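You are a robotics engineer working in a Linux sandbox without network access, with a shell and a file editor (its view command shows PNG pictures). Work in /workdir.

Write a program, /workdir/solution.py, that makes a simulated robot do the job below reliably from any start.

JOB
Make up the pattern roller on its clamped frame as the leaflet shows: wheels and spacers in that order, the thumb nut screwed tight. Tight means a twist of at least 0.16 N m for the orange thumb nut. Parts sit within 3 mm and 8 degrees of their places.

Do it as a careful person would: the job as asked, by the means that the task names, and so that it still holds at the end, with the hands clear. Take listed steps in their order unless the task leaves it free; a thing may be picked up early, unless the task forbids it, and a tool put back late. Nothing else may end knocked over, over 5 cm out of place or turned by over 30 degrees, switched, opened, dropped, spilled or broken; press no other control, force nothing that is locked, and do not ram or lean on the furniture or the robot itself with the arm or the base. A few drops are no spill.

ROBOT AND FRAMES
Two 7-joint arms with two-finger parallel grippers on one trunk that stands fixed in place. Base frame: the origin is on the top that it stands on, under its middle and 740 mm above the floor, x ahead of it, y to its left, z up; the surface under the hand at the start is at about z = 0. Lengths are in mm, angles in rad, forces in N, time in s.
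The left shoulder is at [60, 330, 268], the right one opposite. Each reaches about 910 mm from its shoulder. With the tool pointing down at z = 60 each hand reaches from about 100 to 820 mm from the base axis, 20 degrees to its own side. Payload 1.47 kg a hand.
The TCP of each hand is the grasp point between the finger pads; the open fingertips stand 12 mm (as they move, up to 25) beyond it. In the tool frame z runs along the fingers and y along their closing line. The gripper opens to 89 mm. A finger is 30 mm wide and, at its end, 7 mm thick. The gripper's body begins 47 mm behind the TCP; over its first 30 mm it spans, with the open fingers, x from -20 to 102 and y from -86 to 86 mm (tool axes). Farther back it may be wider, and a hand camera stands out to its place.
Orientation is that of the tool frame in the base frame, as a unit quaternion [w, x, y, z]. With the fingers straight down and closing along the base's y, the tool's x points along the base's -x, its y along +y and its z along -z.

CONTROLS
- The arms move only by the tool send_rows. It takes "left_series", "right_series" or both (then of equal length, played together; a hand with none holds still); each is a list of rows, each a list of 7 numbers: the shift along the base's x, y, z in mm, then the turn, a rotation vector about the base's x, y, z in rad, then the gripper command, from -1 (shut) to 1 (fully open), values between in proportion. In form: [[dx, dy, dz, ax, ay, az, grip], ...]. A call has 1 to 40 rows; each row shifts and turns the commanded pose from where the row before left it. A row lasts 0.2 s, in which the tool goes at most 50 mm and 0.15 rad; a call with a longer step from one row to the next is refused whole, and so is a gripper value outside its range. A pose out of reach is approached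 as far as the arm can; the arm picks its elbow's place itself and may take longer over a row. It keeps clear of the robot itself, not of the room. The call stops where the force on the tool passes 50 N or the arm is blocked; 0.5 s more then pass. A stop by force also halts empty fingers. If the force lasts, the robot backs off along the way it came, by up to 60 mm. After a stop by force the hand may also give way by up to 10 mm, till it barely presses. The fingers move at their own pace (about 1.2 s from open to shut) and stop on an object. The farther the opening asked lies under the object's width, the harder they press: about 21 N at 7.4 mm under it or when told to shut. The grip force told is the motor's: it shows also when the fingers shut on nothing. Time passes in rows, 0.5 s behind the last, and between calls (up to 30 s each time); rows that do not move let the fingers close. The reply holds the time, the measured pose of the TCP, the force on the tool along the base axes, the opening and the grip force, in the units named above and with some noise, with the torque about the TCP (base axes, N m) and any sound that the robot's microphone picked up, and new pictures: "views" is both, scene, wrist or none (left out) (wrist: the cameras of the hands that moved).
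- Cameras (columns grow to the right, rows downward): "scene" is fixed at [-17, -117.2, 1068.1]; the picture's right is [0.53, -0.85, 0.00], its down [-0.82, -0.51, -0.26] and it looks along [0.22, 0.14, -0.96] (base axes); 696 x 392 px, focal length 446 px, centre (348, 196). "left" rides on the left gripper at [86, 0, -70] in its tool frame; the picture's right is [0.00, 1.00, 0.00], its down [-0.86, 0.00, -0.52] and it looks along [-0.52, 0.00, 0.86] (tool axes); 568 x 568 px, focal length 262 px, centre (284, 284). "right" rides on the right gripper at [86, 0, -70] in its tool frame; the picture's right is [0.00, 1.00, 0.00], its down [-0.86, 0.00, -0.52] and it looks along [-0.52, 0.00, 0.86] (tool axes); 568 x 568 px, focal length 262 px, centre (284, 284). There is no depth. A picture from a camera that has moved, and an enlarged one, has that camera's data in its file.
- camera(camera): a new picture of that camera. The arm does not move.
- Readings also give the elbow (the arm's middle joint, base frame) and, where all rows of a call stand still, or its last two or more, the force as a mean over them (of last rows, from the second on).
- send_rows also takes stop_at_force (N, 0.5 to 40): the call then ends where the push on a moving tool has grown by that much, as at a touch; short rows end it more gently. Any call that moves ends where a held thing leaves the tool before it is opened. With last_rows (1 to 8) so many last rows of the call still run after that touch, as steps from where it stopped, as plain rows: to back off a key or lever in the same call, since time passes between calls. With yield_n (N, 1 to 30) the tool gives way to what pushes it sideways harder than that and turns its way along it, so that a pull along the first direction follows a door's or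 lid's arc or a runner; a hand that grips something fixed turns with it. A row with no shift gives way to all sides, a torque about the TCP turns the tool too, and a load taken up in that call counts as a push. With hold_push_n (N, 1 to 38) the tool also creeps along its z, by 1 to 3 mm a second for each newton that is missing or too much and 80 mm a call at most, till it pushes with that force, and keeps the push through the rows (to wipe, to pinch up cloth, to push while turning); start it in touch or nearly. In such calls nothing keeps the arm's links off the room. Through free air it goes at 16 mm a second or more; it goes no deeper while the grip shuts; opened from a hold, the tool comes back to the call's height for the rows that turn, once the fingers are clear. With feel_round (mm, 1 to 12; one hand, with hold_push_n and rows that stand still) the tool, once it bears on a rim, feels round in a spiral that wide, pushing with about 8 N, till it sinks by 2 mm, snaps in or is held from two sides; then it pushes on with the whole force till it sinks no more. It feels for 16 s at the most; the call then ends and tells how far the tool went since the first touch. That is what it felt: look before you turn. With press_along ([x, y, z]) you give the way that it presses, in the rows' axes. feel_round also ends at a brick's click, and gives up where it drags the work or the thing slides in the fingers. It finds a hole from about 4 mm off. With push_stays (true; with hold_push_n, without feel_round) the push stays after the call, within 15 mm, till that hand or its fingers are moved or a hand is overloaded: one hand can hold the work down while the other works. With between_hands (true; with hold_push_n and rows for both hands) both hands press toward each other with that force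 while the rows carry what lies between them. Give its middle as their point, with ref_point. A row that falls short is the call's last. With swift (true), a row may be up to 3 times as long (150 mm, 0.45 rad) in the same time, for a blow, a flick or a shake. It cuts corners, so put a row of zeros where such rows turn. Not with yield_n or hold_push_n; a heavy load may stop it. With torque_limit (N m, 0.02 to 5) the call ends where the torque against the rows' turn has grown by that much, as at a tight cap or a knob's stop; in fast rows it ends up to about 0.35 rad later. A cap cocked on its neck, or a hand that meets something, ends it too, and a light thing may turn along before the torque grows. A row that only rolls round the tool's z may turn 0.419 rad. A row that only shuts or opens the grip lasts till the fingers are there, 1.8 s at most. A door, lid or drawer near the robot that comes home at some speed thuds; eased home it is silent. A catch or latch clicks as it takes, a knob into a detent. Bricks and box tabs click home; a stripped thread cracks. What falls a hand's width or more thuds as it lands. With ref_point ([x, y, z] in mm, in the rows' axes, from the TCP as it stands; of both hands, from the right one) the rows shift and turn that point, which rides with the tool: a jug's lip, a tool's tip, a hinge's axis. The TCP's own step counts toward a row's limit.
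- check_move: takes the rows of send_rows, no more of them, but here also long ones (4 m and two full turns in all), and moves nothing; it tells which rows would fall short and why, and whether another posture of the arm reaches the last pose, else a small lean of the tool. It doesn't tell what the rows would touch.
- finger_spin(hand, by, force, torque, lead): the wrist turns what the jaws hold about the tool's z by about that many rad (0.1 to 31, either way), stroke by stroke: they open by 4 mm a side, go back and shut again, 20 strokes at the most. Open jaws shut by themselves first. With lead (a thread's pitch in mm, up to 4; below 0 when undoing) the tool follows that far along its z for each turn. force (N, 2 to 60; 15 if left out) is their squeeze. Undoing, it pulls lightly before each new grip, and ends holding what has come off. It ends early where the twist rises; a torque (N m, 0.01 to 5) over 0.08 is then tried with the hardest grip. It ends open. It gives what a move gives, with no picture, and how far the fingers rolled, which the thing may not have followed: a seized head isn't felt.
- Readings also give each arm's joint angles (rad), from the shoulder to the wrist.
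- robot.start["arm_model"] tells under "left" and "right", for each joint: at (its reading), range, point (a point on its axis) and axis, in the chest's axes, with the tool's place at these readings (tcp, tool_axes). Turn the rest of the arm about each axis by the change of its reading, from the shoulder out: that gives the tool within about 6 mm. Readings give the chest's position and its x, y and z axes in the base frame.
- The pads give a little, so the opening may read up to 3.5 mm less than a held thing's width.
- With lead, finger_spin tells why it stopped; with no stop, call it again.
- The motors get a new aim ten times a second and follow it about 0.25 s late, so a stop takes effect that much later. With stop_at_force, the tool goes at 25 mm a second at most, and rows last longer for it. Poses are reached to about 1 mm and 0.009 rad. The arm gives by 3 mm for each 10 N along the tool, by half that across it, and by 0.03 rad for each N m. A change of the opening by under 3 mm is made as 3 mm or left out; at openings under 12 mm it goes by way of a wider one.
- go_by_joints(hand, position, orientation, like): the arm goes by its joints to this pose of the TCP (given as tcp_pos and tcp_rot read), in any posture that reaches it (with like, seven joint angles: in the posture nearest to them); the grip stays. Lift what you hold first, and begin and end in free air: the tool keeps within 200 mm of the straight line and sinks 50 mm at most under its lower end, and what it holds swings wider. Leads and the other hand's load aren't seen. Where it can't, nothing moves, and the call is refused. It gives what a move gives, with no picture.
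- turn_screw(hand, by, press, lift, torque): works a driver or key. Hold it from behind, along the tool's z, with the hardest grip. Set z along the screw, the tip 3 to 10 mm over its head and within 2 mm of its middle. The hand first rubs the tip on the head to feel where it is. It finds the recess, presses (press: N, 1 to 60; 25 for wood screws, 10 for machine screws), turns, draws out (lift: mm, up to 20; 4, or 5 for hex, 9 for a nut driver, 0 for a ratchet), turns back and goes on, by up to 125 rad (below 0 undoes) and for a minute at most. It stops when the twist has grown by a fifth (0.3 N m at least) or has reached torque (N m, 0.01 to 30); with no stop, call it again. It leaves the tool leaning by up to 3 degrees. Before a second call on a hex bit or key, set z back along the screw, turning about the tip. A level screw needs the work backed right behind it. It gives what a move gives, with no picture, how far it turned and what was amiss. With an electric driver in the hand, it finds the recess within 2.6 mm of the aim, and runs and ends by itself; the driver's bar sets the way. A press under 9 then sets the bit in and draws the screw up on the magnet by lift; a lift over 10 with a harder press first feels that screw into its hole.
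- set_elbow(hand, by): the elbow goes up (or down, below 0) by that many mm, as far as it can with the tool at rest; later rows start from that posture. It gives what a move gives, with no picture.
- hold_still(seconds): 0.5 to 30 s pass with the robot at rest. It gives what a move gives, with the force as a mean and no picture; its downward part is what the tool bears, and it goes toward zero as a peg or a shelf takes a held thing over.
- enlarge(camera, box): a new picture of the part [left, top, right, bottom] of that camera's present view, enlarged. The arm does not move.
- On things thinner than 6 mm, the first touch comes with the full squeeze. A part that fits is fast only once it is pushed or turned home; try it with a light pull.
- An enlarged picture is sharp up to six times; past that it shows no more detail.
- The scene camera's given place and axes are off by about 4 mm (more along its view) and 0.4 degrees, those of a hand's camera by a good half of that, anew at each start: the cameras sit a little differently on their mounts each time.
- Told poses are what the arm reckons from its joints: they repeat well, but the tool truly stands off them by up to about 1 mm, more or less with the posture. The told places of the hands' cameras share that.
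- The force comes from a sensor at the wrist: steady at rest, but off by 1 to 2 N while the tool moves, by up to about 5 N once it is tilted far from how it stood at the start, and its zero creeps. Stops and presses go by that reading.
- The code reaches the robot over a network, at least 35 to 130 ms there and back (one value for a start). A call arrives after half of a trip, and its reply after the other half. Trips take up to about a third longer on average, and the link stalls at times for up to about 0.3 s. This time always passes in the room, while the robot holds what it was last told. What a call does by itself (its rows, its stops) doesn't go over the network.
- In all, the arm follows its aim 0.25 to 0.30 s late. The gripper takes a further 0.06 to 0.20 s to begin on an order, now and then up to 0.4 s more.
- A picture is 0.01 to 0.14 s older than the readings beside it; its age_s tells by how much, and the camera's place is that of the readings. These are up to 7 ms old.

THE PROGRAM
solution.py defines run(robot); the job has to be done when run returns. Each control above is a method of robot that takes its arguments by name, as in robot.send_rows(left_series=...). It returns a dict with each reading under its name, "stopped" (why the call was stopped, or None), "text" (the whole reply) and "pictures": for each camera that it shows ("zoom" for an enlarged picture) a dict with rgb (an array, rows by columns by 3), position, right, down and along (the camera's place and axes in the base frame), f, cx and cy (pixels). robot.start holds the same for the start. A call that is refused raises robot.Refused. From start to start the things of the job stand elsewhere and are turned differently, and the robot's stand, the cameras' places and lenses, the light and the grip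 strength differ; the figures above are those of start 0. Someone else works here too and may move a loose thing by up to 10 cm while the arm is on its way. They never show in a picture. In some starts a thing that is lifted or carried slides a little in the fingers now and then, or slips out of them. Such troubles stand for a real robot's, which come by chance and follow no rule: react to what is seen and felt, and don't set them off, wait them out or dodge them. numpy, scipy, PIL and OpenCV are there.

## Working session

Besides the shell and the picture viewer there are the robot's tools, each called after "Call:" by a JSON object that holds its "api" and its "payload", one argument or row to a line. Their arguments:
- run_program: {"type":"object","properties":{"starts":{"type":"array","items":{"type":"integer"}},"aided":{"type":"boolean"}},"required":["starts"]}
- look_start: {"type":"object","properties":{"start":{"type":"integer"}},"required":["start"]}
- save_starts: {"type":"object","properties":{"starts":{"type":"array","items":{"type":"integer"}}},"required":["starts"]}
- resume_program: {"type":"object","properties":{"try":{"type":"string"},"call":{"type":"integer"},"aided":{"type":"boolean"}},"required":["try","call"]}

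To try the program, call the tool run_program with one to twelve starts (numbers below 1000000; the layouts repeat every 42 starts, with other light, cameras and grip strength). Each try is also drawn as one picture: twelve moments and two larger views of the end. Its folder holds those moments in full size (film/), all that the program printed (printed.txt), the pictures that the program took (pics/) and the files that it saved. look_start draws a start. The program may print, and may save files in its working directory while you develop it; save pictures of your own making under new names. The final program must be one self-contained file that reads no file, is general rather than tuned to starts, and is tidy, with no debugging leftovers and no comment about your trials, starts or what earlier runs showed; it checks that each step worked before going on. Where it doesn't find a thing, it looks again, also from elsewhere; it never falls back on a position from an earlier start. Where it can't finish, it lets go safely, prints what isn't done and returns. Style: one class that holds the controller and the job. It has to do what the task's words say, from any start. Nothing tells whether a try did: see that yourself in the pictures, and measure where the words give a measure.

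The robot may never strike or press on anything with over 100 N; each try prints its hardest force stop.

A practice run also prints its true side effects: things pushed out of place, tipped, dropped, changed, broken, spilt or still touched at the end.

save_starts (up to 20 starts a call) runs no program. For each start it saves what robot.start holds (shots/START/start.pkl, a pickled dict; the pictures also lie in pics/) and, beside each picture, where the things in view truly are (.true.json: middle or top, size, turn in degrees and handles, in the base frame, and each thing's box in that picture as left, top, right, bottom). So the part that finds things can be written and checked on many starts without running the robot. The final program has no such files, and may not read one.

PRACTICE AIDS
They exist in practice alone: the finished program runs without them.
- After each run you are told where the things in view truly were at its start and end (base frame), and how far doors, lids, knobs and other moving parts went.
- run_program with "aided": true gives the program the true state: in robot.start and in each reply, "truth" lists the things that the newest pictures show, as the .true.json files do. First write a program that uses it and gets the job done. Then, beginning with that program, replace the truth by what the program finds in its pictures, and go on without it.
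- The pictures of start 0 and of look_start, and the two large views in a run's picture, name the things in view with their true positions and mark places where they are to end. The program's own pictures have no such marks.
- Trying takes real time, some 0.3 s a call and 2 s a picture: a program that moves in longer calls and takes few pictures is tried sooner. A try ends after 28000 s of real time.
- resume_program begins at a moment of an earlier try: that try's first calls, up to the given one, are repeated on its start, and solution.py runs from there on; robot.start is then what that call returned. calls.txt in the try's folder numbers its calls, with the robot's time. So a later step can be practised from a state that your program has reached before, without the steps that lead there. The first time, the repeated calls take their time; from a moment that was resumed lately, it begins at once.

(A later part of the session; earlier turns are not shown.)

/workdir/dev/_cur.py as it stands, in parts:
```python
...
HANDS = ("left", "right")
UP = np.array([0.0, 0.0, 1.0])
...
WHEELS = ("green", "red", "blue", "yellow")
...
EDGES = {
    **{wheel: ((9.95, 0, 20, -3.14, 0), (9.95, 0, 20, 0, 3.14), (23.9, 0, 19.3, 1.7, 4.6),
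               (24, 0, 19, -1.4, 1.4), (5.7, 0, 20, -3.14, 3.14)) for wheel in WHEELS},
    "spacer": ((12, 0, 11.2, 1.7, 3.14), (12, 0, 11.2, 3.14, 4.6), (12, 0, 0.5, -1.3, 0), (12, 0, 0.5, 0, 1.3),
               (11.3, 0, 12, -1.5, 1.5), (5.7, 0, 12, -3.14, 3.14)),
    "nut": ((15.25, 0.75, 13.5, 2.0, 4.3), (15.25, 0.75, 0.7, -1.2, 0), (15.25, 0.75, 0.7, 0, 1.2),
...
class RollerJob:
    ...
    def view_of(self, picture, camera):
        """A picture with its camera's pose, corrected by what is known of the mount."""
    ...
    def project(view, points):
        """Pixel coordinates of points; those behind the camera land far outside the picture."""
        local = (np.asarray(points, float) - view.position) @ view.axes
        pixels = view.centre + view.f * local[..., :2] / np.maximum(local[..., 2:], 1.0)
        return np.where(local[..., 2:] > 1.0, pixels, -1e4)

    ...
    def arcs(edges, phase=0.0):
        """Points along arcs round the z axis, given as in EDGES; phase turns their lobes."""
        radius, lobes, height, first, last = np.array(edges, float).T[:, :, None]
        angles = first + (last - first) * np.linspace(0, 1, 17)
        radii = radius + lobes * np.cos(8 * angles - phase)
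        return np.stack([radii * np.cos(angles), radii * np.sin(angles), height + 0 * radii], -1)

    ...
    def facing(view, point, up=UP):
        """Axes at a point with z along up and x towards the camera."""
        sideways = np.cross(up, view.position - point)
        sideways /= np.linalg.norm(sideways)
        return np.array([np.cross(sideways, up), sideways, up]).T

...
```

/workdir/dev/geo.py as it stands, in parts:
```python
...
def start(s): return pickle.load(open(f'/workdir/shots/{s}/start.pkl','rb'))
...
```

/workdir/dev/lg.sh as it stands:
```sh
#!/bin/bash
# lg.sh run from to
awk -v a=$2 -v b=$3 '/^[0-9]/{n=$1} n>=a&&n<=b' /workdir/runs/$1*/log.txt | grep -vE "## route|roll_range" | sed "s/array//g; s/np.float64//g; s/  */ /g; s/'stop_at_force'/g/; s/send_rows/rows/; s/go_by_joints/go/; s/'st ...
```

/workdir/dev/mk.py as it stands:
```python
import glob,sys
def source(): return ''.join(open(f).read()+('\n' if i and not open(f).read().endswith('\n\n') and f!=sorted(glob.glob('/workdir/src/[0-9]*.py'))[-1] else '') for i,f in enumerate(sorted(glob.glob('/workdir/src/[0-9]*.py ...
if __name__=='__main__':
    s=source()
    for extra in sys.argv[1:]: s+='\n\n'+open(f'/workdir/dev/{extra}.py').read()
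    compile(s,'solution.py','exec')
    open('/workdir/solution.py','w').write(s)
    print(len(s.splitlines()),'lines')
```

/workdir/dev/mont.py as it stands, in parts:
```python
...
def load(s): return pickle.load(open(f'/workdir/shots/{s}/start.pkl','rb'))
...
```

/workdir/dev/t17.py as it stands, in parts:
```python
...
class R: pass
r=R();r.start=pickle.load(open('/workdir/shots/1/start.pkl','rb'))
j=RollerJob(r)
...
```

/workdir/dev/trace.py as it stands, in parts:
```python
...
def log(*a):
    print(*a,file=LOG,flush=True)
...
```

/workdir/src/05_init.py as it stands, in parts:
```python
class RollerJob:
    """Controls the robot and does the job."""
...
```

```bash
cd /workdir; sed -i 's/grep -vE "## route|roll_range"/grep -vE "roll_range"/' dev/lg.sh; dev/lg.sh 023_start13 196 226 200; echo; dev/lg.sh 023_start0 194 212 200
```

```text
196 316.0 rows l {'hold_push_n': 7, 'feel_round': 5, 'press_along': [0, 0, -1]} [0. 0. 0. 0.] -> [215.4 230.8 119.9] F [0.0, -0.4, 0.9] Tz 0.0 w 51.5 27.5 { row 5 (left hand): it sank and bears again,
## slip_on ['left'] True 0.3s
197 316.8 rows l {g: 8.0} [0. 0. 0. 0.] -> [215.5 230.8 119.9] F [-0.2, -0.4, 0.5] Tz 0.0 w 51.5 27.4 
198 318.1 rows l {} [0. 0. 0. 0.] -> [215.5 230.8 119.8] F [0.0, -0.5, 0.1] Tz 0.0 w 71.5 0.1 
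199 323.1 rows l {g: 15.0} [ 0. 0. 107.2 0. ] -> [215.6 231.3 227.7] F [-0.2, -0.2, -0.2] Tz 0.0 w 71.5 0.0 
## route ['left'] 1 0.0s
200 324.1 go l {} 0.03 -> [215. 230.3 227.5] F [-0.1, -0.5, -0.1] Tz 0.0 w 71.5 0.0 
## route ['left'] 1 0.0s
201 324.9 go l {} 0.03 -> [214.9 230.3 227.4] F [-0.1, -0.5, 0.0] Tz 0.0 w 71.5 0.1 
202 enlarge {'camera': 'left', 'box': [231, 200, 335, 304]} {'5.46 times; it has an f, cx and cy of its own': ''}
## find_part ['blue'] (([214.5 , 230.9 , 94.57]), ([0., 0., 1.]), 0.7, 'guess', ([214.38, 230.74, 95. ]), [([215.0, 230.0, 105.0], 0)]) 0.2s
## height_on_axle ['left', 'blue'] 94.57382781300913 0.3s
== checkpoint 202 add ('spacer',)
## plan_grasp [] right cost 0.4 True at [364.56 -54.73 0. ] tilt 0.00 lean 0.00 head 0.79 open 50.0 q [ 0.73 0.03 0. 2.44 -0. 0.67 -0.05] 0.1s
## route ['left'] 1 0.0s
203 326.7 go l {} 0.02 -> [214.5 180.7 364. ] F [-0.1, -0.5, -0.1] Tz -0.02 w 71.5 0.0 
204 328.1 go l {} 0.01 -> [231.1 179.3 485.9] F [-0.4, -0.5, 0.1] Tz 0.0 w 71.5 0.1 
205 329.4 go l {} 0.0 -> [266.6 202.7 577. ] F [-0.5, -0.6, 0.4] Tz 0.01 w 71.5 0.1 
206 330.8 go l {} 0.04 -> [307.1 226.5 630.1] F [-0.4, -0.5, 0.1] Tz 0.01 w 71.5 0.1 
207 332.6 rows r {} [0. 0. 0. 0.] -> [ 306.4 -434.3 630.3] F [0.5, 0.7, -0.2] Tz -0.01 w 49.9 0.1 
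## route ['right'] 2 0.1s
208 334.9 go r {} 0.04 -> [ 456.4 -334.2 487.3] F [0.5, 0.8, -0.3] Tz 0.01 w 49.9 0.1 
209 337.0 go r {} 0.22 -> [ 471. -167.7 295.6] F [0.3, 0.8, -0.3] Tz 0.03 w 49.9 0.1 
210 338.3 go r {} 0.2 -> [437.7 -97.5 186.6] F [0.2, 0.5, -0.2] Tz 0.02 w 49.9 0.0 
211 339.7 go r {} 0.41 -> [365.2 -54.8 92.4] F [-0.1, 0.8, -0.1] Tz 0.01 w 49.9 0.0 
## route ['right'] 1 0.0s
212 341.7 go r {} 0.41 -> [364.5 -54.3 92.6] F [0.1, 0.7, -0.2] Tz 0.01 w 49.9 0.1 
## route ['right'] 1 0.0s
213 343.0 go r {} 0.41 -> [364.5 -54.4 92.6] F [0.2, 0.5, -0.3] Tz 0.01 w 49.9 0.0 
## route ['right'] 1 0.0s
214 344.3 go r {} 0.41 -> [364.5 -54.4 92.6] F [0.1, 0.8, -0.1] Tz 0.01 w 49.9 0.0 
## route ['right'] 1 0.0s
215 345.6 go r {} 0.41 -> [364.5 -54.4 92.6] F [0.2, 0.6, -0.2] Tz 0.01 w 49.9 0.0 
## route ['right'] 1 0.0s
216 346.9 go r {} 0.41 -> [364.5 -54.4 92.6] F [0.2, 0.7, -0.3] Tz 0.01 w 49.9 0.0 
## route ['right'] 1 0.0s
217 348.2 go r {} 0.41 -> [364.5 -54.4 92.6] F [0.1, 0.6, -0.4] Tz 0.01 w 49.9 0.0 
## pick RAISED RuntimeError('the right arm found no free way')
## plan_grasp [] right cost 0.3 True at [364.56 -54.73 0. ] tilt 0.00 lean 0.00 head -0.13 open 50.0 q [ 0.73 0.03 0. 2.44 -0. 0.67 0.87] 0.1s
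218 349.2 rows r {} [0. 0. 0. 0.] -> [364.5 -54.4 92.6] F [0.3, 0.8, -0.2] Tz 0.01 w 49.9 0.0 
## route ['right'] 1 0.0s
219 351.1 go r {} 0.38 -> [364.5 -54.6 92.4] F [0.1, 0.4, -0.2] Tz 0.01 w 49.9 0.1 
## route ['right'] 1 0.0s
220 352.4 go r {} 0.38 -> [364.5 -54.5 92.4] F [0.3, 0.6, -0.3] Tz 0.01 w 49.9 0.2 
## route ['right'] 1 0.0s
221 353.6 go r {} 0.38 -> [364.5 -54.5 92.4] F [0.4, 0.4, -0.4] Tz 0.01 w 49.9 0.1 
## route ['right'] 1 0.0s
222 354.9 go r {} 0.38 -> [364.5 -54.5 92.4] F [0.1, 0.5, -0.2] Tz 0.01 w 49.9 0.1 
## route ['right'] 1 0.0s
223 356.2 go r {} 0.38 -> [364.5 -54.5 92.4] F [0.2, 0.5, -0.2] Tz 0.01 w 49.9 0.0 
## route ['right'] 1 0.0s
224 357.4 go r {} 0.38 -> [364.6 -54.5 92.4] F [0.1, 0.4, -0.3] Tz 0.0 w 49.9 0.1 
## route ['right'] 1 0.0s
225 358.7 go r {} 0.38 -> [364.5 -54.5 92.4] F [0.2, 0.4, -0.2] Tz 0.01 w 49.9 0.1 
## pick RAISED RuntimeError('the right arm found no free way')
## plan_grasp [] right cost 0.3 True at [364.56 -54.73 0. ] tilt 0.00 lean 0.00 head -1.05 open 50.0 q [ 0.73 0.03 0. 2.44 -0. 0.67 1.78] 0.1s
226 359.7 rows r {} [0. 0. 0. 0.] -> [364.5 -54.5 92.4] F [0.1, 0.5, -0.4] Tz 0.0 w 49.9 0.1 
## route ['right'] 1 0.0s

194 315.9 go r {} 0.01 -> [ 573. -335.7 632.1] F [0.2, 0.2, 0.1] Tz 0.01 w 50.0 0.0 
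195 317.3 go r {} 0.04 -> [ 572.8 -390.4 462.7] F [0.0, -0.1, 0.4] Tz 0.04 w 50.0 0.0 
196 318.7 go r {} 0.08 -> [ 453. -379.7 226.4] F [0.0, 0.4, -0.5] Tz -0.03 w 50.0 0.1 
197 320.1 go r {} 0.03 -> [ 197.4 -352.5 92.5] F [0.0, -0.3, -0.4] Tz 0.0 w 50.0 0.0 
198 camera {'camera': 'right'} {'taken': ''}
## note_parts [] ('right', 'nut(267,-8)~9 spacer(197,-356)~5 yellow(303,171)~12', 830) 0.0s
199 enlarge {'camera': 'right', 'box': [241, 221, 331, 311]} {'6.31 times; it has an f, cx and cy of its own': ''}
## find_part ['spacer'] (([ 196.81, -355.81, 0. ]), ([0., 0., 1.]), 0.77, 'guess', ([ 196.5 , -356.25, 0. ]), [([215.0, 30.0, 89.0], 0), ([215.0, 30.0, 57.0], 0), ([197.0, -356.0, 6.0], 0)]) 0.3s
200 322.9 rows r {g: 5.0} [ -0.59 -3.31 -38.98 -0. ] -> [ 196.7 -355.6 53.2] F [-0.1, -0.5, -0.7] Tz 0.01 w 50.0 0.1 
201 324.3 rows r {g: 5.0} [ 0.11 -0.21 -15.93 -0. ] -> [ 197.1 -355.8 37.3] F [0.0, -0.3, -0.6] Tz 0.01 w 50.0 0.0 
202 325.4 rows r {g: 5.0} [-0.29 -0.01 -9.78 -0. ] -> [ 197.7 -355.7 31.1] F [0.5, -0.2, -0.5] Tz 0.0 w 50.0 0.1 {'right hand out of reach, approached as far as the arm can': "row 2 (row 2: the arm wo
203 326.2 rows r {g: 15.0} [-0.89 -0.11 61.42 -0. ] -> [ 197.4 -355.8 31.1] F [-0.1, -0.3, -0.5] Tz 0.01 w 50.0 0.1 {'right hand out of reach, approached as far as the arm can': "row 1 (row 1: the arm
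## pick [] False 0.5s
## plan_grasp [] right cost 2.3 True at [ 196.81 -355.81 0. ] tilt 0.00 lean 0.00 head -1.18 open 50.0 q [ 0.97 -0.66 -0.78 2.91 2.53 -0.83 -1.21] 0.6s
204 327.6 rows r {} [0. 0. 0. 0.] -> [ 197.4 -355.8 31.1] F [-0.1, -0.3, -0.6] Tz 0.01 w 50.0 0.2 
## route ['right'] 2 0.2s
205 329.9 go r {} 0.03 -> [ 271.9 -298.9 136.4] F [0.1, -0.3, -0.6] Tz 0.02 w 50.0 0.0 
206 331.0 go r {} 0.0 -> [ 196.4 -356.2 91.9] F [0.0, -0.2, -0.6] Tz 0.01 w 50.0 0.0 
207 camera {'camera': 'right'} {'taken': ''}
## note_parts [] ('right', 'nut(267,-8)~9 spacer(197,-356)~5 yellow(303,171)~12', 813) 0.0s
208 enlarge {'camera': 'right', 'box': [241, 226, 331, 316]} {'6.31 times; it has an f, cx and cy of its own': ''}
## find_part ['spacer'] (([ 197.2 , -356.08, 0. ]), ([0., 0., 1.]), 0.85, 'guess', ([ 197.4 , -356.45, 0. ]), [([215.0, 30.0, 89.0], 0), ([215.0, 30.0, 57.0], 0), ([197.0, -356.0, 6.0], 0)]) 0.3s
209 333.7 rows r {g: 5.0} [ 0.8 0.12 -38.38 -0. ] -> [ 197.6 -355.6 54.2] F [-0.1, -0.4, -0.2] Tz 0.01 w 50.0 0.1 
210 335.1 rows r {g: 5.0} [ -0.4 -0.48 -16.93 -0. ] -> [ 197.4 -355.9 37.7] F [-0.1, -0.1, -0.6] Tz 0.01 w 50.0 0.0 
211 336.4 rows r {g: 5.0} [ -0.2 -0.18 -10.18 -0. ] -> [ 196.8 -356.7 27.2] F [-0.4, -0.1, -0.7] Tz 0.02 w 50.0 0.1 
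212 338.3 rows r {} [0. 0. 0. 0.] -> [ 196.7 -356.7 27.1] F [-0.2, -0.1, -0.4] Tz 0.0 w 24.0 20.7 
```

```bash
cd /workdir; dev/lg.sh 023_start11 38 76 230; echo; dev/lg.sh 023_start8 234 256 200
```

```text
38 camera {'camera': 'right'} {'taken': ''}
## refine_frame [] [529.49 85.23 3.14] 0.2s
## learn_axle ['right'] (([529.49, 85.23, 0. ]), ([-1.07, -0.96, -2.15]), ([ 1.39, -0.08, 0.21])) 1.8s
== checkpoint 38 add ('green',)
## plan_grasp [] right cost 0.2 True at [608.9 66.45 0. ] tilt 0.00 lean 0.00 head 0.00 open 78.0 q [ 0.63 0.88 -0. 1.14 0. 1.12 0.63] 0.1s
39 55.9 rows r {} [0. 0. 0. 0.] -> [530.6 86.4 226.9] F [0.4, -0.2, -0.2] Tz -0.01 w 78.1 0.1 
## route ['right'] 1 0.0s
40 57.6 go r {} 0.02 -> [609.2 66.5 90. ] F [0.1, 0.1, -0.1] Tz 0.0 w 78.1 0.1 
41 camera {'camera': 'right'} {'taken': ''}
## note_parts [] ('right', 'spacer(226,41)~9 spacer(510,29)~7 spacer(815,-27)~10 red(435,198)~12 green(608,65)~8 blue(721,108)~12 yellow(699,224)~18', 931) 0.0s
42 enlarge {'camera': 'right', 'box': [222, 211, 357, 346]} {'4.21 times; it has an f, cx and cy of its own': ''}
## find_part ['green'] (([607.89, 64.62, 0. ]), ([0., 0., 1.]), 0.68, 'guess', ([608.47, 64.61, 0. ]), [([608.0, 64.0, 10.0], 0)]) 0.3s
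43 60.5 rows r {g: 5.0} [ -1.31 -1.88 -39.09 0.01] -> [607.6 64.6 50.5] F [0.1, 0.2, 0.2] Tz 0.0 w 78.1 0.0 
44 61.9 rows r {g: 5.0} [ 0.29 0.02 -15.84 -0. ] -> [607.8 65.9 36.6] F [-1.2, -0.3, 3.4] Tz 0.03 w 78.3 0.7 
45 63.2 rows r {g: 5.0} [ 0.09 -1.28 -11.69 -0.01] -> [607.6 66.2 36.1] F [-0.1, -0.7, 1.8] Tz 0.01 w 78.3 0.6 { row 3 (right hand): the force on the tool changed by as much as was asked; the commanded pose now lies on the row's l
46 66.0 rows r {g: 15.0} [ 0.29 -1.58 53.81 -0.01] -> [608. 64.3 89.2] F [-0.2, 0.1, -0.2] Tz 0.0 w 78.1 0.0 
## pick [] False 0.3s
## plan_grasp [] left cost 0.4 True at [607.89 64.62 0. ] tilt 0.00 lean 0.00 head 0.00 open 78.0 q [-0.45 0.61 -0. 1.6 0. 0.93 -0.45] 0.1s
47 67.3 rows l {} [0. 0. 0. 0.] -> [307.1 434.2 630.1] F [0.2, 0.1, -0.1] Tz 0.0 w 70.0 0.1 
## route ['right'] 1 0.0s
48 69.6 go r {} 0.07 -> [515.6 -11.7 421.7] F [0.1, -0.3, 0.3] Tz 0.0 w 78.1 0.0 
49 72.0 go r {} 0.1 -> [ 281.5 -178. 629.7] F [0.2, 0.0, 0.1] Tz 0.01 w 78.1 0.1 
## route ['left'] 1 0.0s
50 74.3 go l {} 0.27 -> [520.2 316.5 461.7] F [0.1, 0.5, 0.1] Tz -0.01 w 70.0 0.0 
51 76.0 go l {} 0.03 -> [530.2 86.9 227.1] F [0.0, 0.0, 0.0] Tz 0.0 w 70.0 0.1 
## route ['left'] 1 0.0s
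52 77.6 go l {} 0.03 -> [530.4 86. 226.6] F [-0.1, 0.1, 0.2] Tz 0.01 w 70.0 0.1 
53 enlarge {'camera': 'left', 'box': [236, 242, 333, 339]} {'5.86 times; it has an f, cx and cy of its own': ''}
## find_tip [] (([530.63, 85.31, 162. ]), (0.6477199860225344)) 0.2s
## route ['left'] 1 0.0s
54 80.5 go l {} 0.01 -> [530.6 86.5 227.3] F [0.0, 0.1, -0.1] Tz 0.0 w 70.0 0.1 
55 enlarge {'camera': 'left', 'box': [238, 246, 328, 336]} {'6.31 times; it has an f, cx and cy of its own': ''}
## find_tip [] (([530.07, 86.59, 162. ]), (0.5541357082287502)) 0.2s
## route ['left'] 1 0.0s
56 81.8 go l {} 0.01 -> [530.1 86.2 181.5] F [-0.3, 0.4, -0.2] Tz 0.01 w 70.0 0.0 
57 enlarge {'camera': 'left', 'box': [233, 294, 332, 393]} {'5.74 times; it has an f, cx and cy of its own': ''}
## find_tip [] (([530.23, 87.12, 162. ]), (0.7115562021336649)) 0.2s
## route ['left'] 1 0.0s
58 84.7 go l {} 0.04 -> [530.4 86.1 181.8] F [0.0, 0.5, 0.2] Tz 0.01 w 70.0 0.0 
59 enlarge {'camera': 'left', 'box': [232, 294, 331, 393]} {'5.74 times; it has an f, cx and cy of its own': ''}
## find_tip [] (([531.14, 85.36, 162. ]), (0.6724853747882888)) 0.2s
## route ['left'] 1 0.0s
60 87.5 go l {} 0.05 -> [530.2 86.1 181.9] F [-0.1, 0.0, 0.0] Tz 0.01 w 70.0 0.1 
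61 enlarge {'camera': 'left', 'box': [232, 291, 331, 390]} {'5.74 times; it has an f, cx and cy of its own': ''}
## find_tip [] (([529.47, 84.58, 162. ]), (0.6788192906501512)) 0.3s
## route ['left'] 1 0.0s
62 88.9 go l {} 0.05 -> [529.8 86.4 227.1] F [-0.1, 0.5, -0.5] Tz 0.0 w 70.0 0.1 
63 enlarge {'camera': 'left', 'box': [238, 242, 328, 332]} {'6.31 times; it has an f, cx and cy of its own': ''}
## find_tip [] (([529.75, 84.7 , 162. ]), (0.6596308564463685)) 0.2s
64 camera {'camera': 'left'} {'taken': ''}
## refine_frame [] [529.79 85.71 3.15] 0.2s
## learn_axle ['left'] (([529.79, 85.71, 0. ]), ([-0.49, 0.76, -0.95]), ([-0. , 1.27, 0.92])) 1.8s
65 90.6 rows l {} [0. 0. 0. 0.] -> [530. 86.4 226.9] F [0.0, 0.3, -0.3] Tz 0.01 w 78.1 0.1 
## route ['left'] 2 0.0s
66 93.1 go l {} 0.01 -> [608.4 65.1 139.4] F [-0.1, 0.2, 0.1] Tz 0.0 w 78.1 0.0 
67 94.1 go l {} 0.01 -> [608.2 64.6 89.8] F [0.2, 0.5, 0.6] Tz 0.0 w 78.1 0.1 
68 camera {'camera': 'left'} {'taken': ''}
## note_parts [] ('left', 'spacer(507,28)~7 spacer(226,41)~9 spacer(815,-27)~10 green(608,65)~10 red(435,198)~12 blue(721,108)~12 yellow(699,224)~18 green(628,132)~8', 911) 0.0s
69 enlarge {'camera': 'left', 'box': [211, 205, 356, 350]} {'3.92 times; it has an f, cx and cy of its own': ''}
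## find_part ['green'] (([595.03, 77.55, 0. ]), ([0., 0., 1.]), 0.12, 'guess', ([607.89, 64.62, 0. ]), [([627.0, 130.0, 10.0], 0)]) 0.2s
## pick [] False 0.4s
## plan_grasp [] left cost 0.2 True at [628.4 132.24 0. ] tilt 0.00 lean 0.00 head 0.13 open 78.0 q [-0.33 0.59 -0. 1.63 0. 0.92 -0.47] 0.1s
70 95.6 rows l {} [0. 0. 0. 0.] -> [608. 64.6 89.8] F [-0.3, 0.3, 0.1] Tz 0.0 w 78.1 0.1 
## route ['left'] 1 0.0s
71 96.5 go l {} 0.01 -> [628.2 132.1 89.4] F [0.1, 1.0, -0.2] Tz 0.01 w 78.1 0.0 
72 camera {'camera': 'left'} {'taken': ''}
## note_parts [] ('left', 'spacer(507,28)~7 green(627,131)~7 spacer(226,41)~9 spacer(815,-27)~10 red(435,198)~12 blue(723,106)~10 yellow(699,225)~12', 975) 0.0s
73 enlarge {'camera': 'left', 'box': [218, 210, 353, 345]} {'4.21 times; it has an f, cx and cy of its own': ''}
## find_part ['green'] (([626.64, 130.91, 0. ]), ([0., 0., 1.]), 0.72, 'guess', ([627.44, 130.93, 0. ]), [([627.0, 130.0, 10.0], 0)]) 0.3s
74 99.3 rows l {g: 5.0} [ -1.56 -1.19 -38.49 0. ] -> [626.8 132.2 51.3] F [-0.2, 0.2, 0.0] Tz 0.01 w 78.1 0.1 
75 100.8 rows l {g: 5.0} [ -0.16 -1.29 -16.64 -0. ] -> [626.6 130.5 34.7] F [-0.6, 0.3, -0.2] Tz 0.01 w 78.1 0.2 
76 101.8 rows l {g: 5.0} [ 0.04 0.41 -9.79 0. ] -> [627.5 131. 25.1] F [0.2, 0.4, 0.1] Tz 0.02 w 78.1 0.1 

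234 enlarge {'camera': 'right', 'box': [223, 214, 341, 332]} {'4.81 times; it has an f, cx and cy of its own': ''}
## find_part ['yellow'] (([314.76, 292.05, 124.29]), ([0., 0., 1.]), 0.56, 'guess', ([314.5 , 292.83, 127. ]), [([315.0, 294.0, 137.0], 0)]) 0.2s
## height_on_axle ['right', 'yellow'] 124.28667871554563 0.3s
== checkpoint 234 add ('nut',)
## plan_grasp [] left cost 2.7 True at [199.25 355.94 0. ] tilt 0.00 lean 0.00 head 2.36 open 57.0 q [-0.98 -0.66 0.78 2.9 -2.52 -0.84 0.03] 0.5s
## route ['right'] 1 0.0s
235 360.8 go r {} 0.01 -> [491.3 -40.5 481.6] F [-0.7, -0.6, -0.2] Tz 0.01 w 71.6 0.2 
236 362.2 go r {} 0.02 -> [ 328.3 -330.5 629.7] F [-0.1, 0.1, 0.0] Tz 0.01 w 71.6 0.1 
237 363.5 rows l {} [0. 0. 0. 0.] -> [307. 435. 629.9] F [-0.2, 0.5, 0.0] Tz -0.01 w 56.9 0.1 
## route ['left'] 2 0.3s
238 365.2 go l {} 0.01 -> [410.4 391.8 617. ] F [0.6, 1.7, 0.4] Tz -0.06 w 56.9 0.1 
239 366.4 go l {} 0.01 -> [489.9 347.8 618.6] F [2.1, 3.5, 0.9] Tz -0.38 w 56.9 0.0 
240 368.6 go l {} 1.35 -> [550. 332.7 618.6] F [2.9, 5.7, 0.9] Tz -0.78 w 56.9 0.0 
## route ['left'] 1 0.0s
241 373.7 go l {} 3.26 -> [567.5 370.1 647.4] F [2.8, 7.1, 0.9] Tz -1.14 w 56.9 0.1 
## route ['left'] 1 0.1s
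242 375.2 go l {} 0.1 -> [544.5 349.8 746.2] F [3.1, 8.4, 0.8] Tz -1.26 w 56.9 0.1 
243 376.6 go l {} 0.01 -> [516.2 404.8 803.4] F [2.5, 8.6, 0.1] Tz -1.07 w 56.9 0.0 
244 378.0 go l {} 0.01 -> [500.7 499.7 783.5] F [1.0, 7.3, -0.3] Tz -0.82 w 56.9 0.1 
245 379.4 go l {} 0.01 -> [495.6 586.4 677.6] F [-0.1, 6.2, -0.7] Tz -0.73 w 56.9 0.1 
246 380.9 go l {} 0.05 -> [482.5 616.4 507.5] F [-1.1, 4.2, -1.3] Tz -0.6 w 56.9 0.0 
247 382.3 go l {} 0.01 -> [434.1 574.2 322.3] F [-0.9, 2.7, -0.6] Tz -0.35 w 56.9 0.0 
248 383.7 go l {} 0.04 -> [335.8 475.5 171.3] F [-0.5, 1.1, -0.5] Tz -0.09 w 56.9 0.0 
249 385.1 go l {} 0.02 -> [199. 356.2 94.3] F [-0.2, 0.4, 0.1] Tz 0.0 w 56.9 0.0 
250 camera {'camera': 'left'} {'taken': ''}
## note_parts [] ('left', 'nut(197,355)~6 spacer(191,-552)~20', 724) 0.0s
251 enlarge {'camera': 'left', 'box': [235, 225, 328, 317]} {'6.11 times; it has an f, cx and cy of its own': ''}
## find_part ['nut'] (([197.21, 355.15, 0. ]), ([0., 0., 1.]), 0.71, 'guess', ([197.2, 355.4, 0. ]), [([198.0, 355.0, 8.0], 0)]) 0.3s
252 387.9 rows l {g: 5.0} [ -1.79 -1.05 -39.09 0. ] -> [197.6 355.2 54.9] F [-0.2, 0.3, 0.2] Tz 0.0 w 56.9 0.0 
253 389.3 rows l {g: 5.0} [ -0.39 -0.05 -15.94 0. ] -> [197.1 355.3 38.4] F [-0.2, 0.2, 0.3] Tz 0.0 w 56.9 0.0 
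254 390.4 rows l {g: 5.0} [ 0.11 -0.15 -9.19 0. ] -> [196.9 355.3 36.9] F [-0.2, 0.3, 0.2] Tz 0.01 w 56.9 0.0 {'left hand out of reach, approached as far as the arm can': "row 2 (row 2: the arm would 
255 393.4 rows l {g: 15.0} [ 0.31 -0.15 57.31 0. ] -> [197.4 355.2 95.2] F [-0.2, 0.1, 0.1] Tz 0.0 w 56.9 0.0 
## pick [] False 0.8s
## plan_grasp [] left cost 2.2 True at [197.21 355.15 0. ] tilt 0.00 lean 0.00 head 1.18 open 57.0 q [-0.98 -0.66 0.77 2.91 -2.53 -0.84 1.2 ] 0.5s
256 394.8 rows l {} [0. 0. 0. 0.] -> [197.4 355.2 95.1] F [-0.1, 0.3, 0.1] Tz 0.0 w 56.9 0.1 
## route ['left'] 2 0.1s
```

```bash
cd /workdir; cat > dev/sl.py <<'EOF'
import sys,re,glob,numpy as np
for pat in sys.argv[1:]:
  for d in sorted(glob.glob(f'/workdir/runs/{pat}*')):
    o=d.split('/')[-1]+' ';prev=None
    L=open(d+'/log.txt').read().split('\n')
    for i,l in enumerate(L):
        if l.startswith('## inspect_load'):
            p=re.sub(r' +',' ',L[i-1].replace('array','').replace('np.float64',''))
            m=re.match(r"## find_part \['(\w+)'\] (.*) [\d.]+s$",p)
            try: v=eval(m.group(2))
            except Exception: o+=' ?';continue
            dd=np.array(v[0])-v[4];t=min(v[5],key=lambda t:np.linalg.norm(np.array(t[0])-v[0])) if v[5] else None
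            o+=f" {m.group(1)[0]}({np.hypot(*dd[:2]):.1f},{dd[2]:.1f},{t[1] if t else '-'}°)"
    print(o)
EOF
python3 dev/sl.py 021 023; dev/lg.sh 023_start6 176 192 200; dev/lg.sh 023_start9 92 102 230
```

```text
021_start12  g(2.1,-3.6,0°) g(2.7,-4.0,0°) s(3.1,-2.9,0°) r(1.2,-2.3,1°) s(1.6,-0.9,1°) s(2.1,-3.2,0°) b(3.9,-2.3,0°) s(0.8,-0.4,0°) y(3.9,-1.6,0°) y(2.4,-3.2,0°) n(0.9,-0.0,0°)
021_start28  g(1.0,-0.6,0°) g(1.5,-2.2,0°) s(0.9,-0.4,0°) r(3.9,-3.5,0°) s(0.8,-1.2,0°) b(2.5,-1.9,0°) s(0.5,-0.8,0°) y(1.8,-2.1,0°) n(0.3,-1.5,0°)
021_start37  g(0.3,-1.3,0°) s(1.1,2.7,0°) r(2.1,-2.5,0°) s(0.2,1.2,0°) b(1.3,-1.2,0°) s(0.8,0.6,0°) s(0.9,1.4,0°) y(1.1,-0.6,0°) n(0.8,1.2,0°)
021_start5  g(2.9,-1.6,1°) s(1.2,0.3,0°) s(0.6,-0.1,0°) s(0.3,-0.1,0°)
023_start0  g(1.9,-0.7,0°) s(0.7,1.5,1°) r(1.9,-1.0,0°) s(0.8,-0.7,0°) b(1.5,-0.8,0°) s(1.7,-0.8,0°) y(1.0,-1.7,0°) n(1.0,1.2,1°) n(0.3,-0.2,0°)
023_start10  g(1.4,-0.7,0°) s(1.0,-1.2,0°) s(0.8,3.5,0°) r(3.2,-1.4,0°) s(2.0,-0.9,0°) b(0.7,-0.5,0°) s(0.7,0.2,1°) y(3.1,-1.5,0°) n(0.8,0.1,0°)
023_start11  g(1.7,-0.8,0°) s(1.1,0.9,0°) r(2.8,-0.8,0°) s(1.1,0.7,1°) s(2.7,-2.7,1°) b(0.6,0.7,0°) s(1.0,2.2,0°) y(1.8,0.5,0°) y(1.6,-1.4,0°) n(0.6,0.6,0°)
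023_start13  g(3.9,-2.3,0°) s(1.5,2.5,0°) r(3.2,-1.7,0°) s(0.4,0.1,0°) b(2.9,-1.9,0°)
023_start2  g(2.8,-2.4,0°) s(0.8,-0.9,0°) r(1.9,-0.3,0°) s(0.8,-0.7,0°) b(2.1,-1.9,0°) s(1.2,-0.8,1°) y(3.1,-2.7,0°) n(1.2,-0.7,1°)
023_start3  g(0.6,0.1,0°) s(0.5,0.0,0°) r(1.7,-0.7,1°) s(1.2,0.3,1°) b(1.5,-0.9,0°) s(0.7,0.9,2°) y(1.0,-0.8,0°) n(0.3,0.8,0°)
023_start4  g(3.5,-2.0,0°) s(0.6,0.8,0°) r(2.4,-1.7,0°) s(1.4,0.3,0°) b(0.2,0.1,0°) s(1.1,0.7,0°) y(0.7,-0.8,0°) n(1.5,0.7,0°)
023_start5  g(3.1,-1.0,0°) s(0.9,1.3,0°) s(0.5,0.7,0°) r(3.0,-2.6,5°) s(1.0,-0.2,1°) b(3.2,-4.0,3°) s(1.2,0.9,0°) y(1.5,-0.9,0°) n(1.1,0.7,0°)
023_start6  g(4.1,-1.1,0°) g(2.0,-4.0,0°) s(1.0,2.6,0°) r(3.4,1.7,0°) s(0.2,1.8,0°) b(2.6,-1.9,0°) b(3.5,-2.6,0°) s(0.9,0.8,0°) y(2.9,-1.7,0°) n(0.7,0.1,1°)
023_start7  g(1.9,0.5,0°) g(0.3,0.3,0°) g(2.5,-0.7,0°) s(0.6,0.5,0°) r(1.9,-0.4,0°) s(0.4,0.2,0°) b(1.5,-0.3,0°) s(0.8,1.6,1°) s(0.8,1.3,0°) y(1.8,-1.0,0°) n(0.3,-0.5,0°)
023_start8  g(3.5,-1.9,0°) s(0.4,3.2,0°) r(2.6,-2.2,0°) s(1.0,-0.1,0°) b(0.3,0.4,1°) s(0.9,-0.5,0°) y(1.6,-1.6,0°) n(3.2,0.6,1°)
023_start9  g(1.3,-1.2,0°) g(0.3,-1.0,0°) s(0.3,-0.0,0°) r(2.9,-2.5,0°) s(0.7,0.8,0°) b(2.6,-2.2,0°) s(0.2,1.6,1°) s(0.7,0.0,0°) y(0.9,-0.0,0°) n(1.3,0.3,0°) n(0.5,-0.4,0°)
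176 296.2 go l {} 0.01 -> [-230.8 557.2 624.5] F [-0.8, 0.3, -0.2] Tz -0.02 w 77.5 0.1 
177 297.6 go l {} 0.01 -> [-261.3 386.5 449.7] F [-0.4, 0.3, 0.0] Tz 0.05 w 77.5 0.1 
178 298.8 go l {} 0.13 -> [-155.8 229.8 314.3] F [-0.5, 0.4, 0.1] Tz 0.05 w 77.5 0.0 
179 300.2 go l {} 0.01 -> [-85.2 147.1 192.9] F [0.1, 0.0, -0.2] Tz 0.0 w 77.5 0.1 
180 301.7 go l {} 0.03 -> [ 34.2 157.6 89.8] F [-0.2, -0.2, -0.1] Tz 0.01 w 77.5 0.0 
181 camera {'camera': 'left'} {'taken': ''}
## note_parts [] ('left', 'spacer(308,175)~6 nut(369,-71)~6 yellow(298,-161)~10 blue(33,163)~6', 714) 0.0s
182 enlarge {'camera': 'left', 'box': [210, 212, 342, 345]} {'4.27 times; it has an f, cx and cy of its own': ''}
## find_part ['blue'] (([ 32.5, 162.9, 0. ]), ([0., 0., 1.]), 0.71, 'guess', ([ 33.05, 162.92, 0. ]), [([32.0, 162.0, 10.0], 0)]) 0.2s
183 304.4 rows l {g: 5.0} [ -1.7 5.3 -38.89 -0. ] -> [ 32.4 163. 50.4] F [-0.1, -0.1, 0.1] Tz 0.0 w 77.5 0.0 
184 305.9 rows l {g: 5.0} [ 0.1 -0.1 -15.74 0.01] -> [ 32.1 162.9 34.8] F [-0.3, 0.2, 0.2] Tz 0.01 w 77.5 0.2 
185 306.9 rows l {g: 5.0} [ 0.4 -0. -9.89 -0.01] -> [ 32.5 162.7 25.4] F [-0.2, 0.0, 0.0] Tz 0.01 w 77.5 0.0 
186 309.1 rows l {} [0. 0. 0. 0.] -> [ 32.5 162.9 25.5] F [0.3, -0.2, 0.1] Tz 0.0 w 51.5 21.1 
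187 312.4 rows l {g: 15.0} [-0. -0. 64.41 0.01] -> [ 32.8 163.2 90.4] F [-0.3, -0.1, -0.1] Tz 0.0 w 51.5 21.2 
## pick [] True 21.2s
## route ['left'] None 2.0s
## route ['left'] None 2.5s
## route ['left'] None 3.4s
## route ['left'] None 3.7s
## route ['left'] None 4.6s
## route ['left'] None 4.6s
## route ['left'] None 5.6s
## slip_on RAISED RuntimeError('the left arm found no free way')
188 enlarge {'camera': 'left', 'box': [187, 251, 381, 445]} {'2.93 times; it has an f, cx and cy of its own': ''}
## find_part ['blue'] (([ 30.34, 163.92, 63.11]), ([ 0.02, -0. , 1. ]), 0.72, 'guess', ([ 32.85, 163.3 , 65. ]), [([32.0, 163.0, 75.0], 0)]) 0.3s
## inspect_load ['left'] (True, namespace(kind='blue', foot=([-2.51, -0. , 27.28]), tilt=(0.02479315512390981))) 0.3s
## plan_grasp [] right cost 0.4 True at [340. 60. 0.] tilt 0.00 lean 0.00 head 0.92 open 78.0 q [ 0.95 0.23 0. 2.18 -0. 0.73 0.03] 0.1s
## plan_relay ['left'] left cost 0.6 at [340. 60. 0.] tilt 0.02 lean 0.00 head -0.79 open 66.0 q [-0.78 -0.04 0.02 2.53 0. 0.63 0.02] 0.2s
## route ['left'] None 1.8s
## route ['left'] 3 2.0s
189 344.1 go l {} 0.02 -> [-38.9 187.7 89.2] F [0.0, -0.1, 0.1] Tz 0.02 w 51.5 21.3 
190 345.4 go l {} 0.01 -> [-179.4 229.9 114.9] F [-0.1, 0.0, -0.2] Tz 0.01 w 51.5 21.4 
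191 346.9 go l {} 0.02 -> [-261.9 379.7 163.5] F [-0.1, 0.6, -0.4] Tz 0.06 w 51.5 21.3 
192 348.3 go l {} 0.02 -> [-216.2 570.8 217.1] F [-0.2, 0.5, -0.3] Tz 0.02 w 51.5 21.6 
92 enlarge {'camera': 'left', 'box': [241, 231, 331, 321]} {'6.31 times; it has an f, cx and cy of its own': ''}
## find_part ['spacer'] (([582.51, -6.28, 0. ]), ([0., 0., 1.]), 0.83, 'guess', ([582.24, -6.52, 0. ]), [([888.0, 154.0, 6.0], 0), ([583.0, -6.0, 6.0], 0), ([353.0, 8.0, 6.0], 0)]) 0.3s
93 137.1 rows l {g: 5.0} [ 1.11 1.32 -38.48 0. ] -> [582.8 -6.2 53.8] F [-0.3, 0.1, 0.2] Tz 0.0 w 49.6 0.1 
94 138.5 rows l {g: 5.0} [ -0.29 -0.08 -16.53 0. ] -> [581.6 -6.1 37.1] F [-0.2, 0.0, 0.6] Tz 0.01 w 49.6 0.0 
95 139.6 rows l {g: 5.0} [ 0.91 -0.18 -9.58 0. ] -> [583.4 -6.6 28.1] F [-0.1, 0.3, 0.4] Tz 0.01 w 49.6 0.0 
96 141.2 rows l {} [0. 0. 0. 0.] -> [583.4 -6.4 28.1] F [-0.4, 0.3, 0.4] Tz 0.01 w 0.0 22.6 
97 142.8 rows l {} [0. 0. 0. 0.] -> [583.4 -6.4 28. ] F [-0.3, 0.2, 0.4] Tz 0.01 w 50.0 0.0 
98 146.1 rows l {g: 15.0} [-0.89 0.12 64.52 0. ] -> [581.9 -6.6 93.4] F [-0.1, 0.1, 0.3] Tz 0.01 w 50.0 0.1 
## pick [] False 0.5s
## plan_grasp [] left cost 0.2 True at [582.51 -6.28 0. ] tilt 0.00 lean 0.00 head 3.01 open 50.0 q [-0.57 0.65 -0. 1.52 0. 0.97 2.7 ] 0.1s
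99 147.1 rows l {} [0. 0. 0. 0.] -> [581.8 -6.5 92.9] F [-0.3, 0.3, 0.2] Tz 0.01 w 50.0 0.1 
## route ['left'] 1 0.0s
100 148.8 go l {} 0.05 -> [582.4 -5.7 92.4] F [-0.5, 0.2, -0.1] Tz 0.0 w 50.0 0.1 
101 camera {'camera': 'left'} {'taken': ''}
## note_parts [] ('left', 'spacer(888,153)~6 nut(501,26)~9 red(267,91)~10 spacer(350,10)~11 blue(651,21)~11 yellow(623,115)~11 spacer(533,9)~6', 768) 0.0s
## pick [] False 0.1s
## plan_grasp [] left cost 1.4 True at [533.1 8.51 0. ] tilt 0.00 lean 0.00 head -0.92 open 50.0 q [-0.6 0.49 -0. 1.78 0. 0.87 0.32] 0.2s
102 150.0 rows l {} [0. 0. 0. 0.] -> [582.3 -5.9 92.7] F [-0.2, 0.1, -0.1] Tz 0.0 w 50.0 0.1 
## route ['left'] 2 0.1s
```

```bash
cd /workdir; ls runs/023_start4/pics | head -20; ls runs/023_start4/pics | wc -l; cat runs/023_start4/pics/$(ls runs/023_start4/pics | grep zoom | grep json | head -1); grep -n -B2 "inspect_load" runs/023_start4/log.txt | cut -c1-250 | head -12; cat dev/m1.py
```

```text
000_left.json
000_left.png
000_right.json
000_right.png
000_scene.json
000_scene.png
006_scene.json
006_scene.png
007_right.json
007_right.png
008_left.json
008_left.png
014_right.json
014_right.png
019_zoom.json
019_zoom.png
021_zoom.json
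021_zoom.png
023_zoom.json
023_zoom.png
114
{"position": [79.0, -28.5, 297.5], "right": [-0.0973, 0.9952, -0.0023], "down": [0.8511, 0.0844, 0.5181], "along": [0.5159, 0.0484, -0.8553], "f": 1517.4, "cx": 284.0, "cy": 257.9, "age_s": 0.025}142-79 enlarge {'camera': 'left', 'box': [187, 251, 382, 446]} {'2.91 times; it has an f, cx and cy of its own': ''}
143-## find_part ['green'] (array([164.1 , -17.37, 200.39]), array([ 0.  , -0.01,  1.  ]), 0.66, 'guess', array([165.29, -20.71, 202.4 ]), [([165.0, -20.0, 212.0], 0)]) 0.3s
144:## inspect_load ['left'] (True, namespace(kind='green', foot=array([-2.88,  0.  , 26.52]), tilt=np.float64(0.007910345193875741))) 0.3s
--
181-103 enlarge {'camera': 'left', 'box': [226, 281, 343, 398]} {'4.85 times; it has an f, cx and cy of its own': ''}
182-## find_part ['spacer'] (array([165.49, -20.45, 200.27]), array([0., 0., 1.]), 0.82, 'guess', array([165.32, -19.84, 199.5 ]), [([287.0, 264.0, 6.0], 0), ([165.0, -20.0, 206.0], 0)]) 0.3s
183:## inspect_load ['left'] (True, namespace(kind='spacer', foot=array([-0.28,  0.  , 27.31]), tilt=np.float64(6.8471723429361e-05))) 0.4s
--
219-126 enlarge {'camera': 'left', 'box': [188, 252, 382, 446]} {'2.93 times; it has an f, cx and cy of its own': ''}
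220-## find_part ['red'] (array([164.33, -17.94, 200.49]), array([-0., -0.,  1.]), 0.67, 'guess', array([165.13, -20.24, 202.2 ]), [([165.0, -20.0, 212.0], 0)]) 0.3s
221:## inspect_load ['left'] (True, namespace(kind='red', foot=array([-2.45,  0.  , 26.72]), tilt=np.float64(0.002607114578997481))) 0.3s
--
from geo import *
import sys
P=sys.argv[1]
ims=[]
for n in sys.argv[4:]:
    f=glob.glob(f'/workdir/runs/{P}*/pics/{int(n):03d}_*.png')[0]
    im=cv2.imread(f)[:,:,::-1]
    S=int(sys.argv[3])
    im=cv2.resize(im,(S,int(S*im.shape[0]/im.shape[1])),interpolation=cv2.INTER_AREA).copy()
    cv2.putText(im,n,(4,14),0,0.5,(255,255,0),1)
    ims.append(im)
mont(ims,int(sys.argv[2]),'/workdir/view/a.png')
```

```bash
cd /workdir; cat > dev/inhand.py <<'EOF'
import sys,re,glob,json,pickle,numpy as np,cv2
sys.path.insert(0,'/workdir/dev')
import mk
ns={};exec(mk.source(),ns);globals().update(ns)
class R: pass
r=R();r.start=pickle.load(open('/workdir/shots/1/start.pkl','rb'))
j=RollerJob(r)
def clean(l): return re.sub(r' +',' ',l.replace('array','').replace('np.float64',''))
def samples(pats,tag='## inspect_load'):
  for pat in pats:
    for d in sorted(glob.glob(f'/workdir/runs/{pat}*')):
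        L=open(d+'/log.txt').read().split('\n');mount={h:np.zeros(6) for h in HANDS};n=0;hand=None
        for i,l in enumerate(L):
            m=re.match(r"(\d+) enlarge {'camera': '(\w+)'",l)
            if m: n=int(m.group(1));hand=m.group(2)
            m=re.match(r"## learn_axle \['(\w+)'\] (.*) [\d.]+s$",clean(l))
            if m and 'RAISED' not in l:
                v=eval(m.group(2));mount[m.group(1)]=np.hstack([v[1],np.array(v[2])/1000])
            if l.startswith(tag):
                m=re.match(r"## find_part \['(\w+)'\] (.*) [\d.]+s$",clean(L[i-1] if tag!='## find_part' else l))
                if not m: continue
                v=eval(m.group(2));f=f'{d}/pics/{n:03d}_zoom'
                try: pic=json.load(open(f+'.json'))
                except FileNotFoundError: continue
                pic['rgb']=cv2.imread(f+'.png')[:,:,::-1].copy();j.mount[hand]=mount[hand]
                yield Record(run=d.split('/')[-1],n=n,kind=m.group(1),view=j.view_of(pic,hand),found=np.array(v[0]),up=np.array(v[1]),score=v[2],guess=np.array(v[4]),truth=v[5],calibrated=mount[hand].any())
def draw(im,view,kind,foot,up,col):
    lines=j.arcs(EDGES[kind])@j.facing(view,foot,up).T+foot
    for l in lines:
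        for p in j.project(view,l): cv2.circle(im,tuple(np.rint(p).astype(int)),2,col,-1)
if __name__=='__main__':
    ims=[]
    for s in samples(['023_start4']):
        if s.kind in WHEELS:
            im=s.view.rgb.copy();draw(im,s.view,s.kind,s.guess,UP,(255,255,255));draw(im,s.view,s.kind,s.found,s.up,(255,0,255));ims.append(im)
    cv2.imwrite('/workdir/view/a.png',np.vstack([np.hstack(ims[:2]),np.hstack(ims[2:4])])[:,:,::-1])
EOF
python3 dev/inhand.py
```

```text
Traceback (most recent call last):
  File "/workdir/dev/inhand.py", line 36, in <module>
    cv2.imwrite('/workdir/view/a.png',np.vstack([np.hstack(ims[:2]),np.hstack(ims[2:4])])[:,:,::-1])
                                                                    ~~~~~~~~~^^^^^^^^^^
ValueError: need at least one array to concatenate
```

View /workdir/view/a.png

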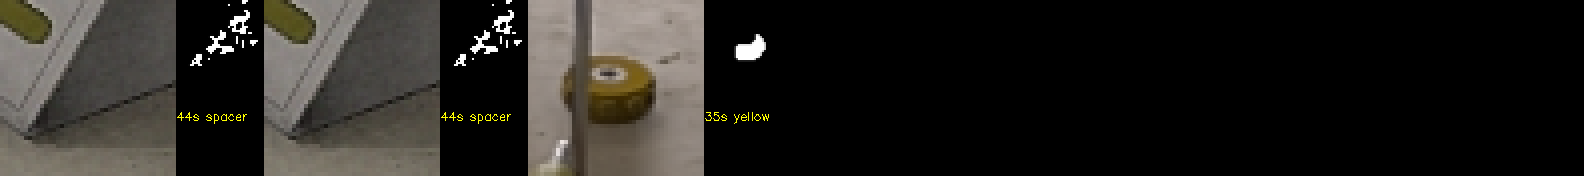

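```bash
cd /workdir; ls runs/023_start4/pics | grep json | tr '\n' ' '; grep -n "enlarge" runs/023_start4/log.txt | cut -d' ' -f1 | cut -d: -f2 | tr '\n' ' '; ls runs/023_start4; tail -3 runs/023_start4/calls.txt | cut -c1-200
```

```text
000_left.json 000_right.json 000_scene.json 006_scene.json 007_right.json 008_left.json 014_right.json 019_zoom.json 021_zoom.json 023_zoom.json 026_zoom.json 028_zoom.json 031_zoom.json 032_right.json 046_zoom.json 048_zoom.json 050_zoom.json 053_zoom.json 055_zoom.json 057_zoom.json 059_left.json 068_left.json 069_zoom.json 078_left.json 079_zoom.json 095_zoom.json 109_zoom.json 114_left.json 115_zoom.json 124_zoom.json 136_zoom.json 141_left.json 142_zoom.json 151_zoom.json 164_zoom.json 176_right.json 177_zoom.json 187_zoom.json 196_zoom.json 200_right.json 201_zoom.json 210_zoom.json 223_zoom.json 229_right.json 230_zoom.json 243_zoom.json 252_zoom.json 256_right.json 257_zoom.json 266_zoom.json 277_zoom.json 281_right.json 282_zoom.json 291_zoom.json 302_zoom.json 303_zoom.json 318_zoom.json 16 18 20 22 24 26 38 40 42 44 46 48 58 66 79 90 95 103 113 118 126 137 148 157 165 170 178 189 196 208 216 221 229 239 244 252 262 263 276 calls.txt
film
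film.png
log.txt
pics
printed.txt
solution.py
state_113.pkl
state_137.pkl
state_165.pkl
state_189.pkl
state_216.pkl
state_239.pkl
state_262.pkl
state_27.pkl
state_90.pkl
276 575.5 s go_by_joints
277 577.1 s go_by_joints
278 578.8 s go_by_joints
```

```bash
cd /workdir; python3 - <<'EOF'
s=open('dev/inhand.py').read()
s=s.replace("n=0;hand=None","n=0;hand=None;Z=sorted(glob.glob(d+'/pics/*_zoom.json'));k=-1")
s=s.replace("if m: n=int(m.group(1));hand=m.group(2)","if m: n=int(m.group(1));hand=m.group(2);k+=1")
s=s.replace("f=f'{d}/pics/{n:03d}_zoom'","f=Z[k][:-5]")
open('dev/inhand.py','w').write(s)
EOF
python3 dev/inhand.py
```

```text
(no output)
```

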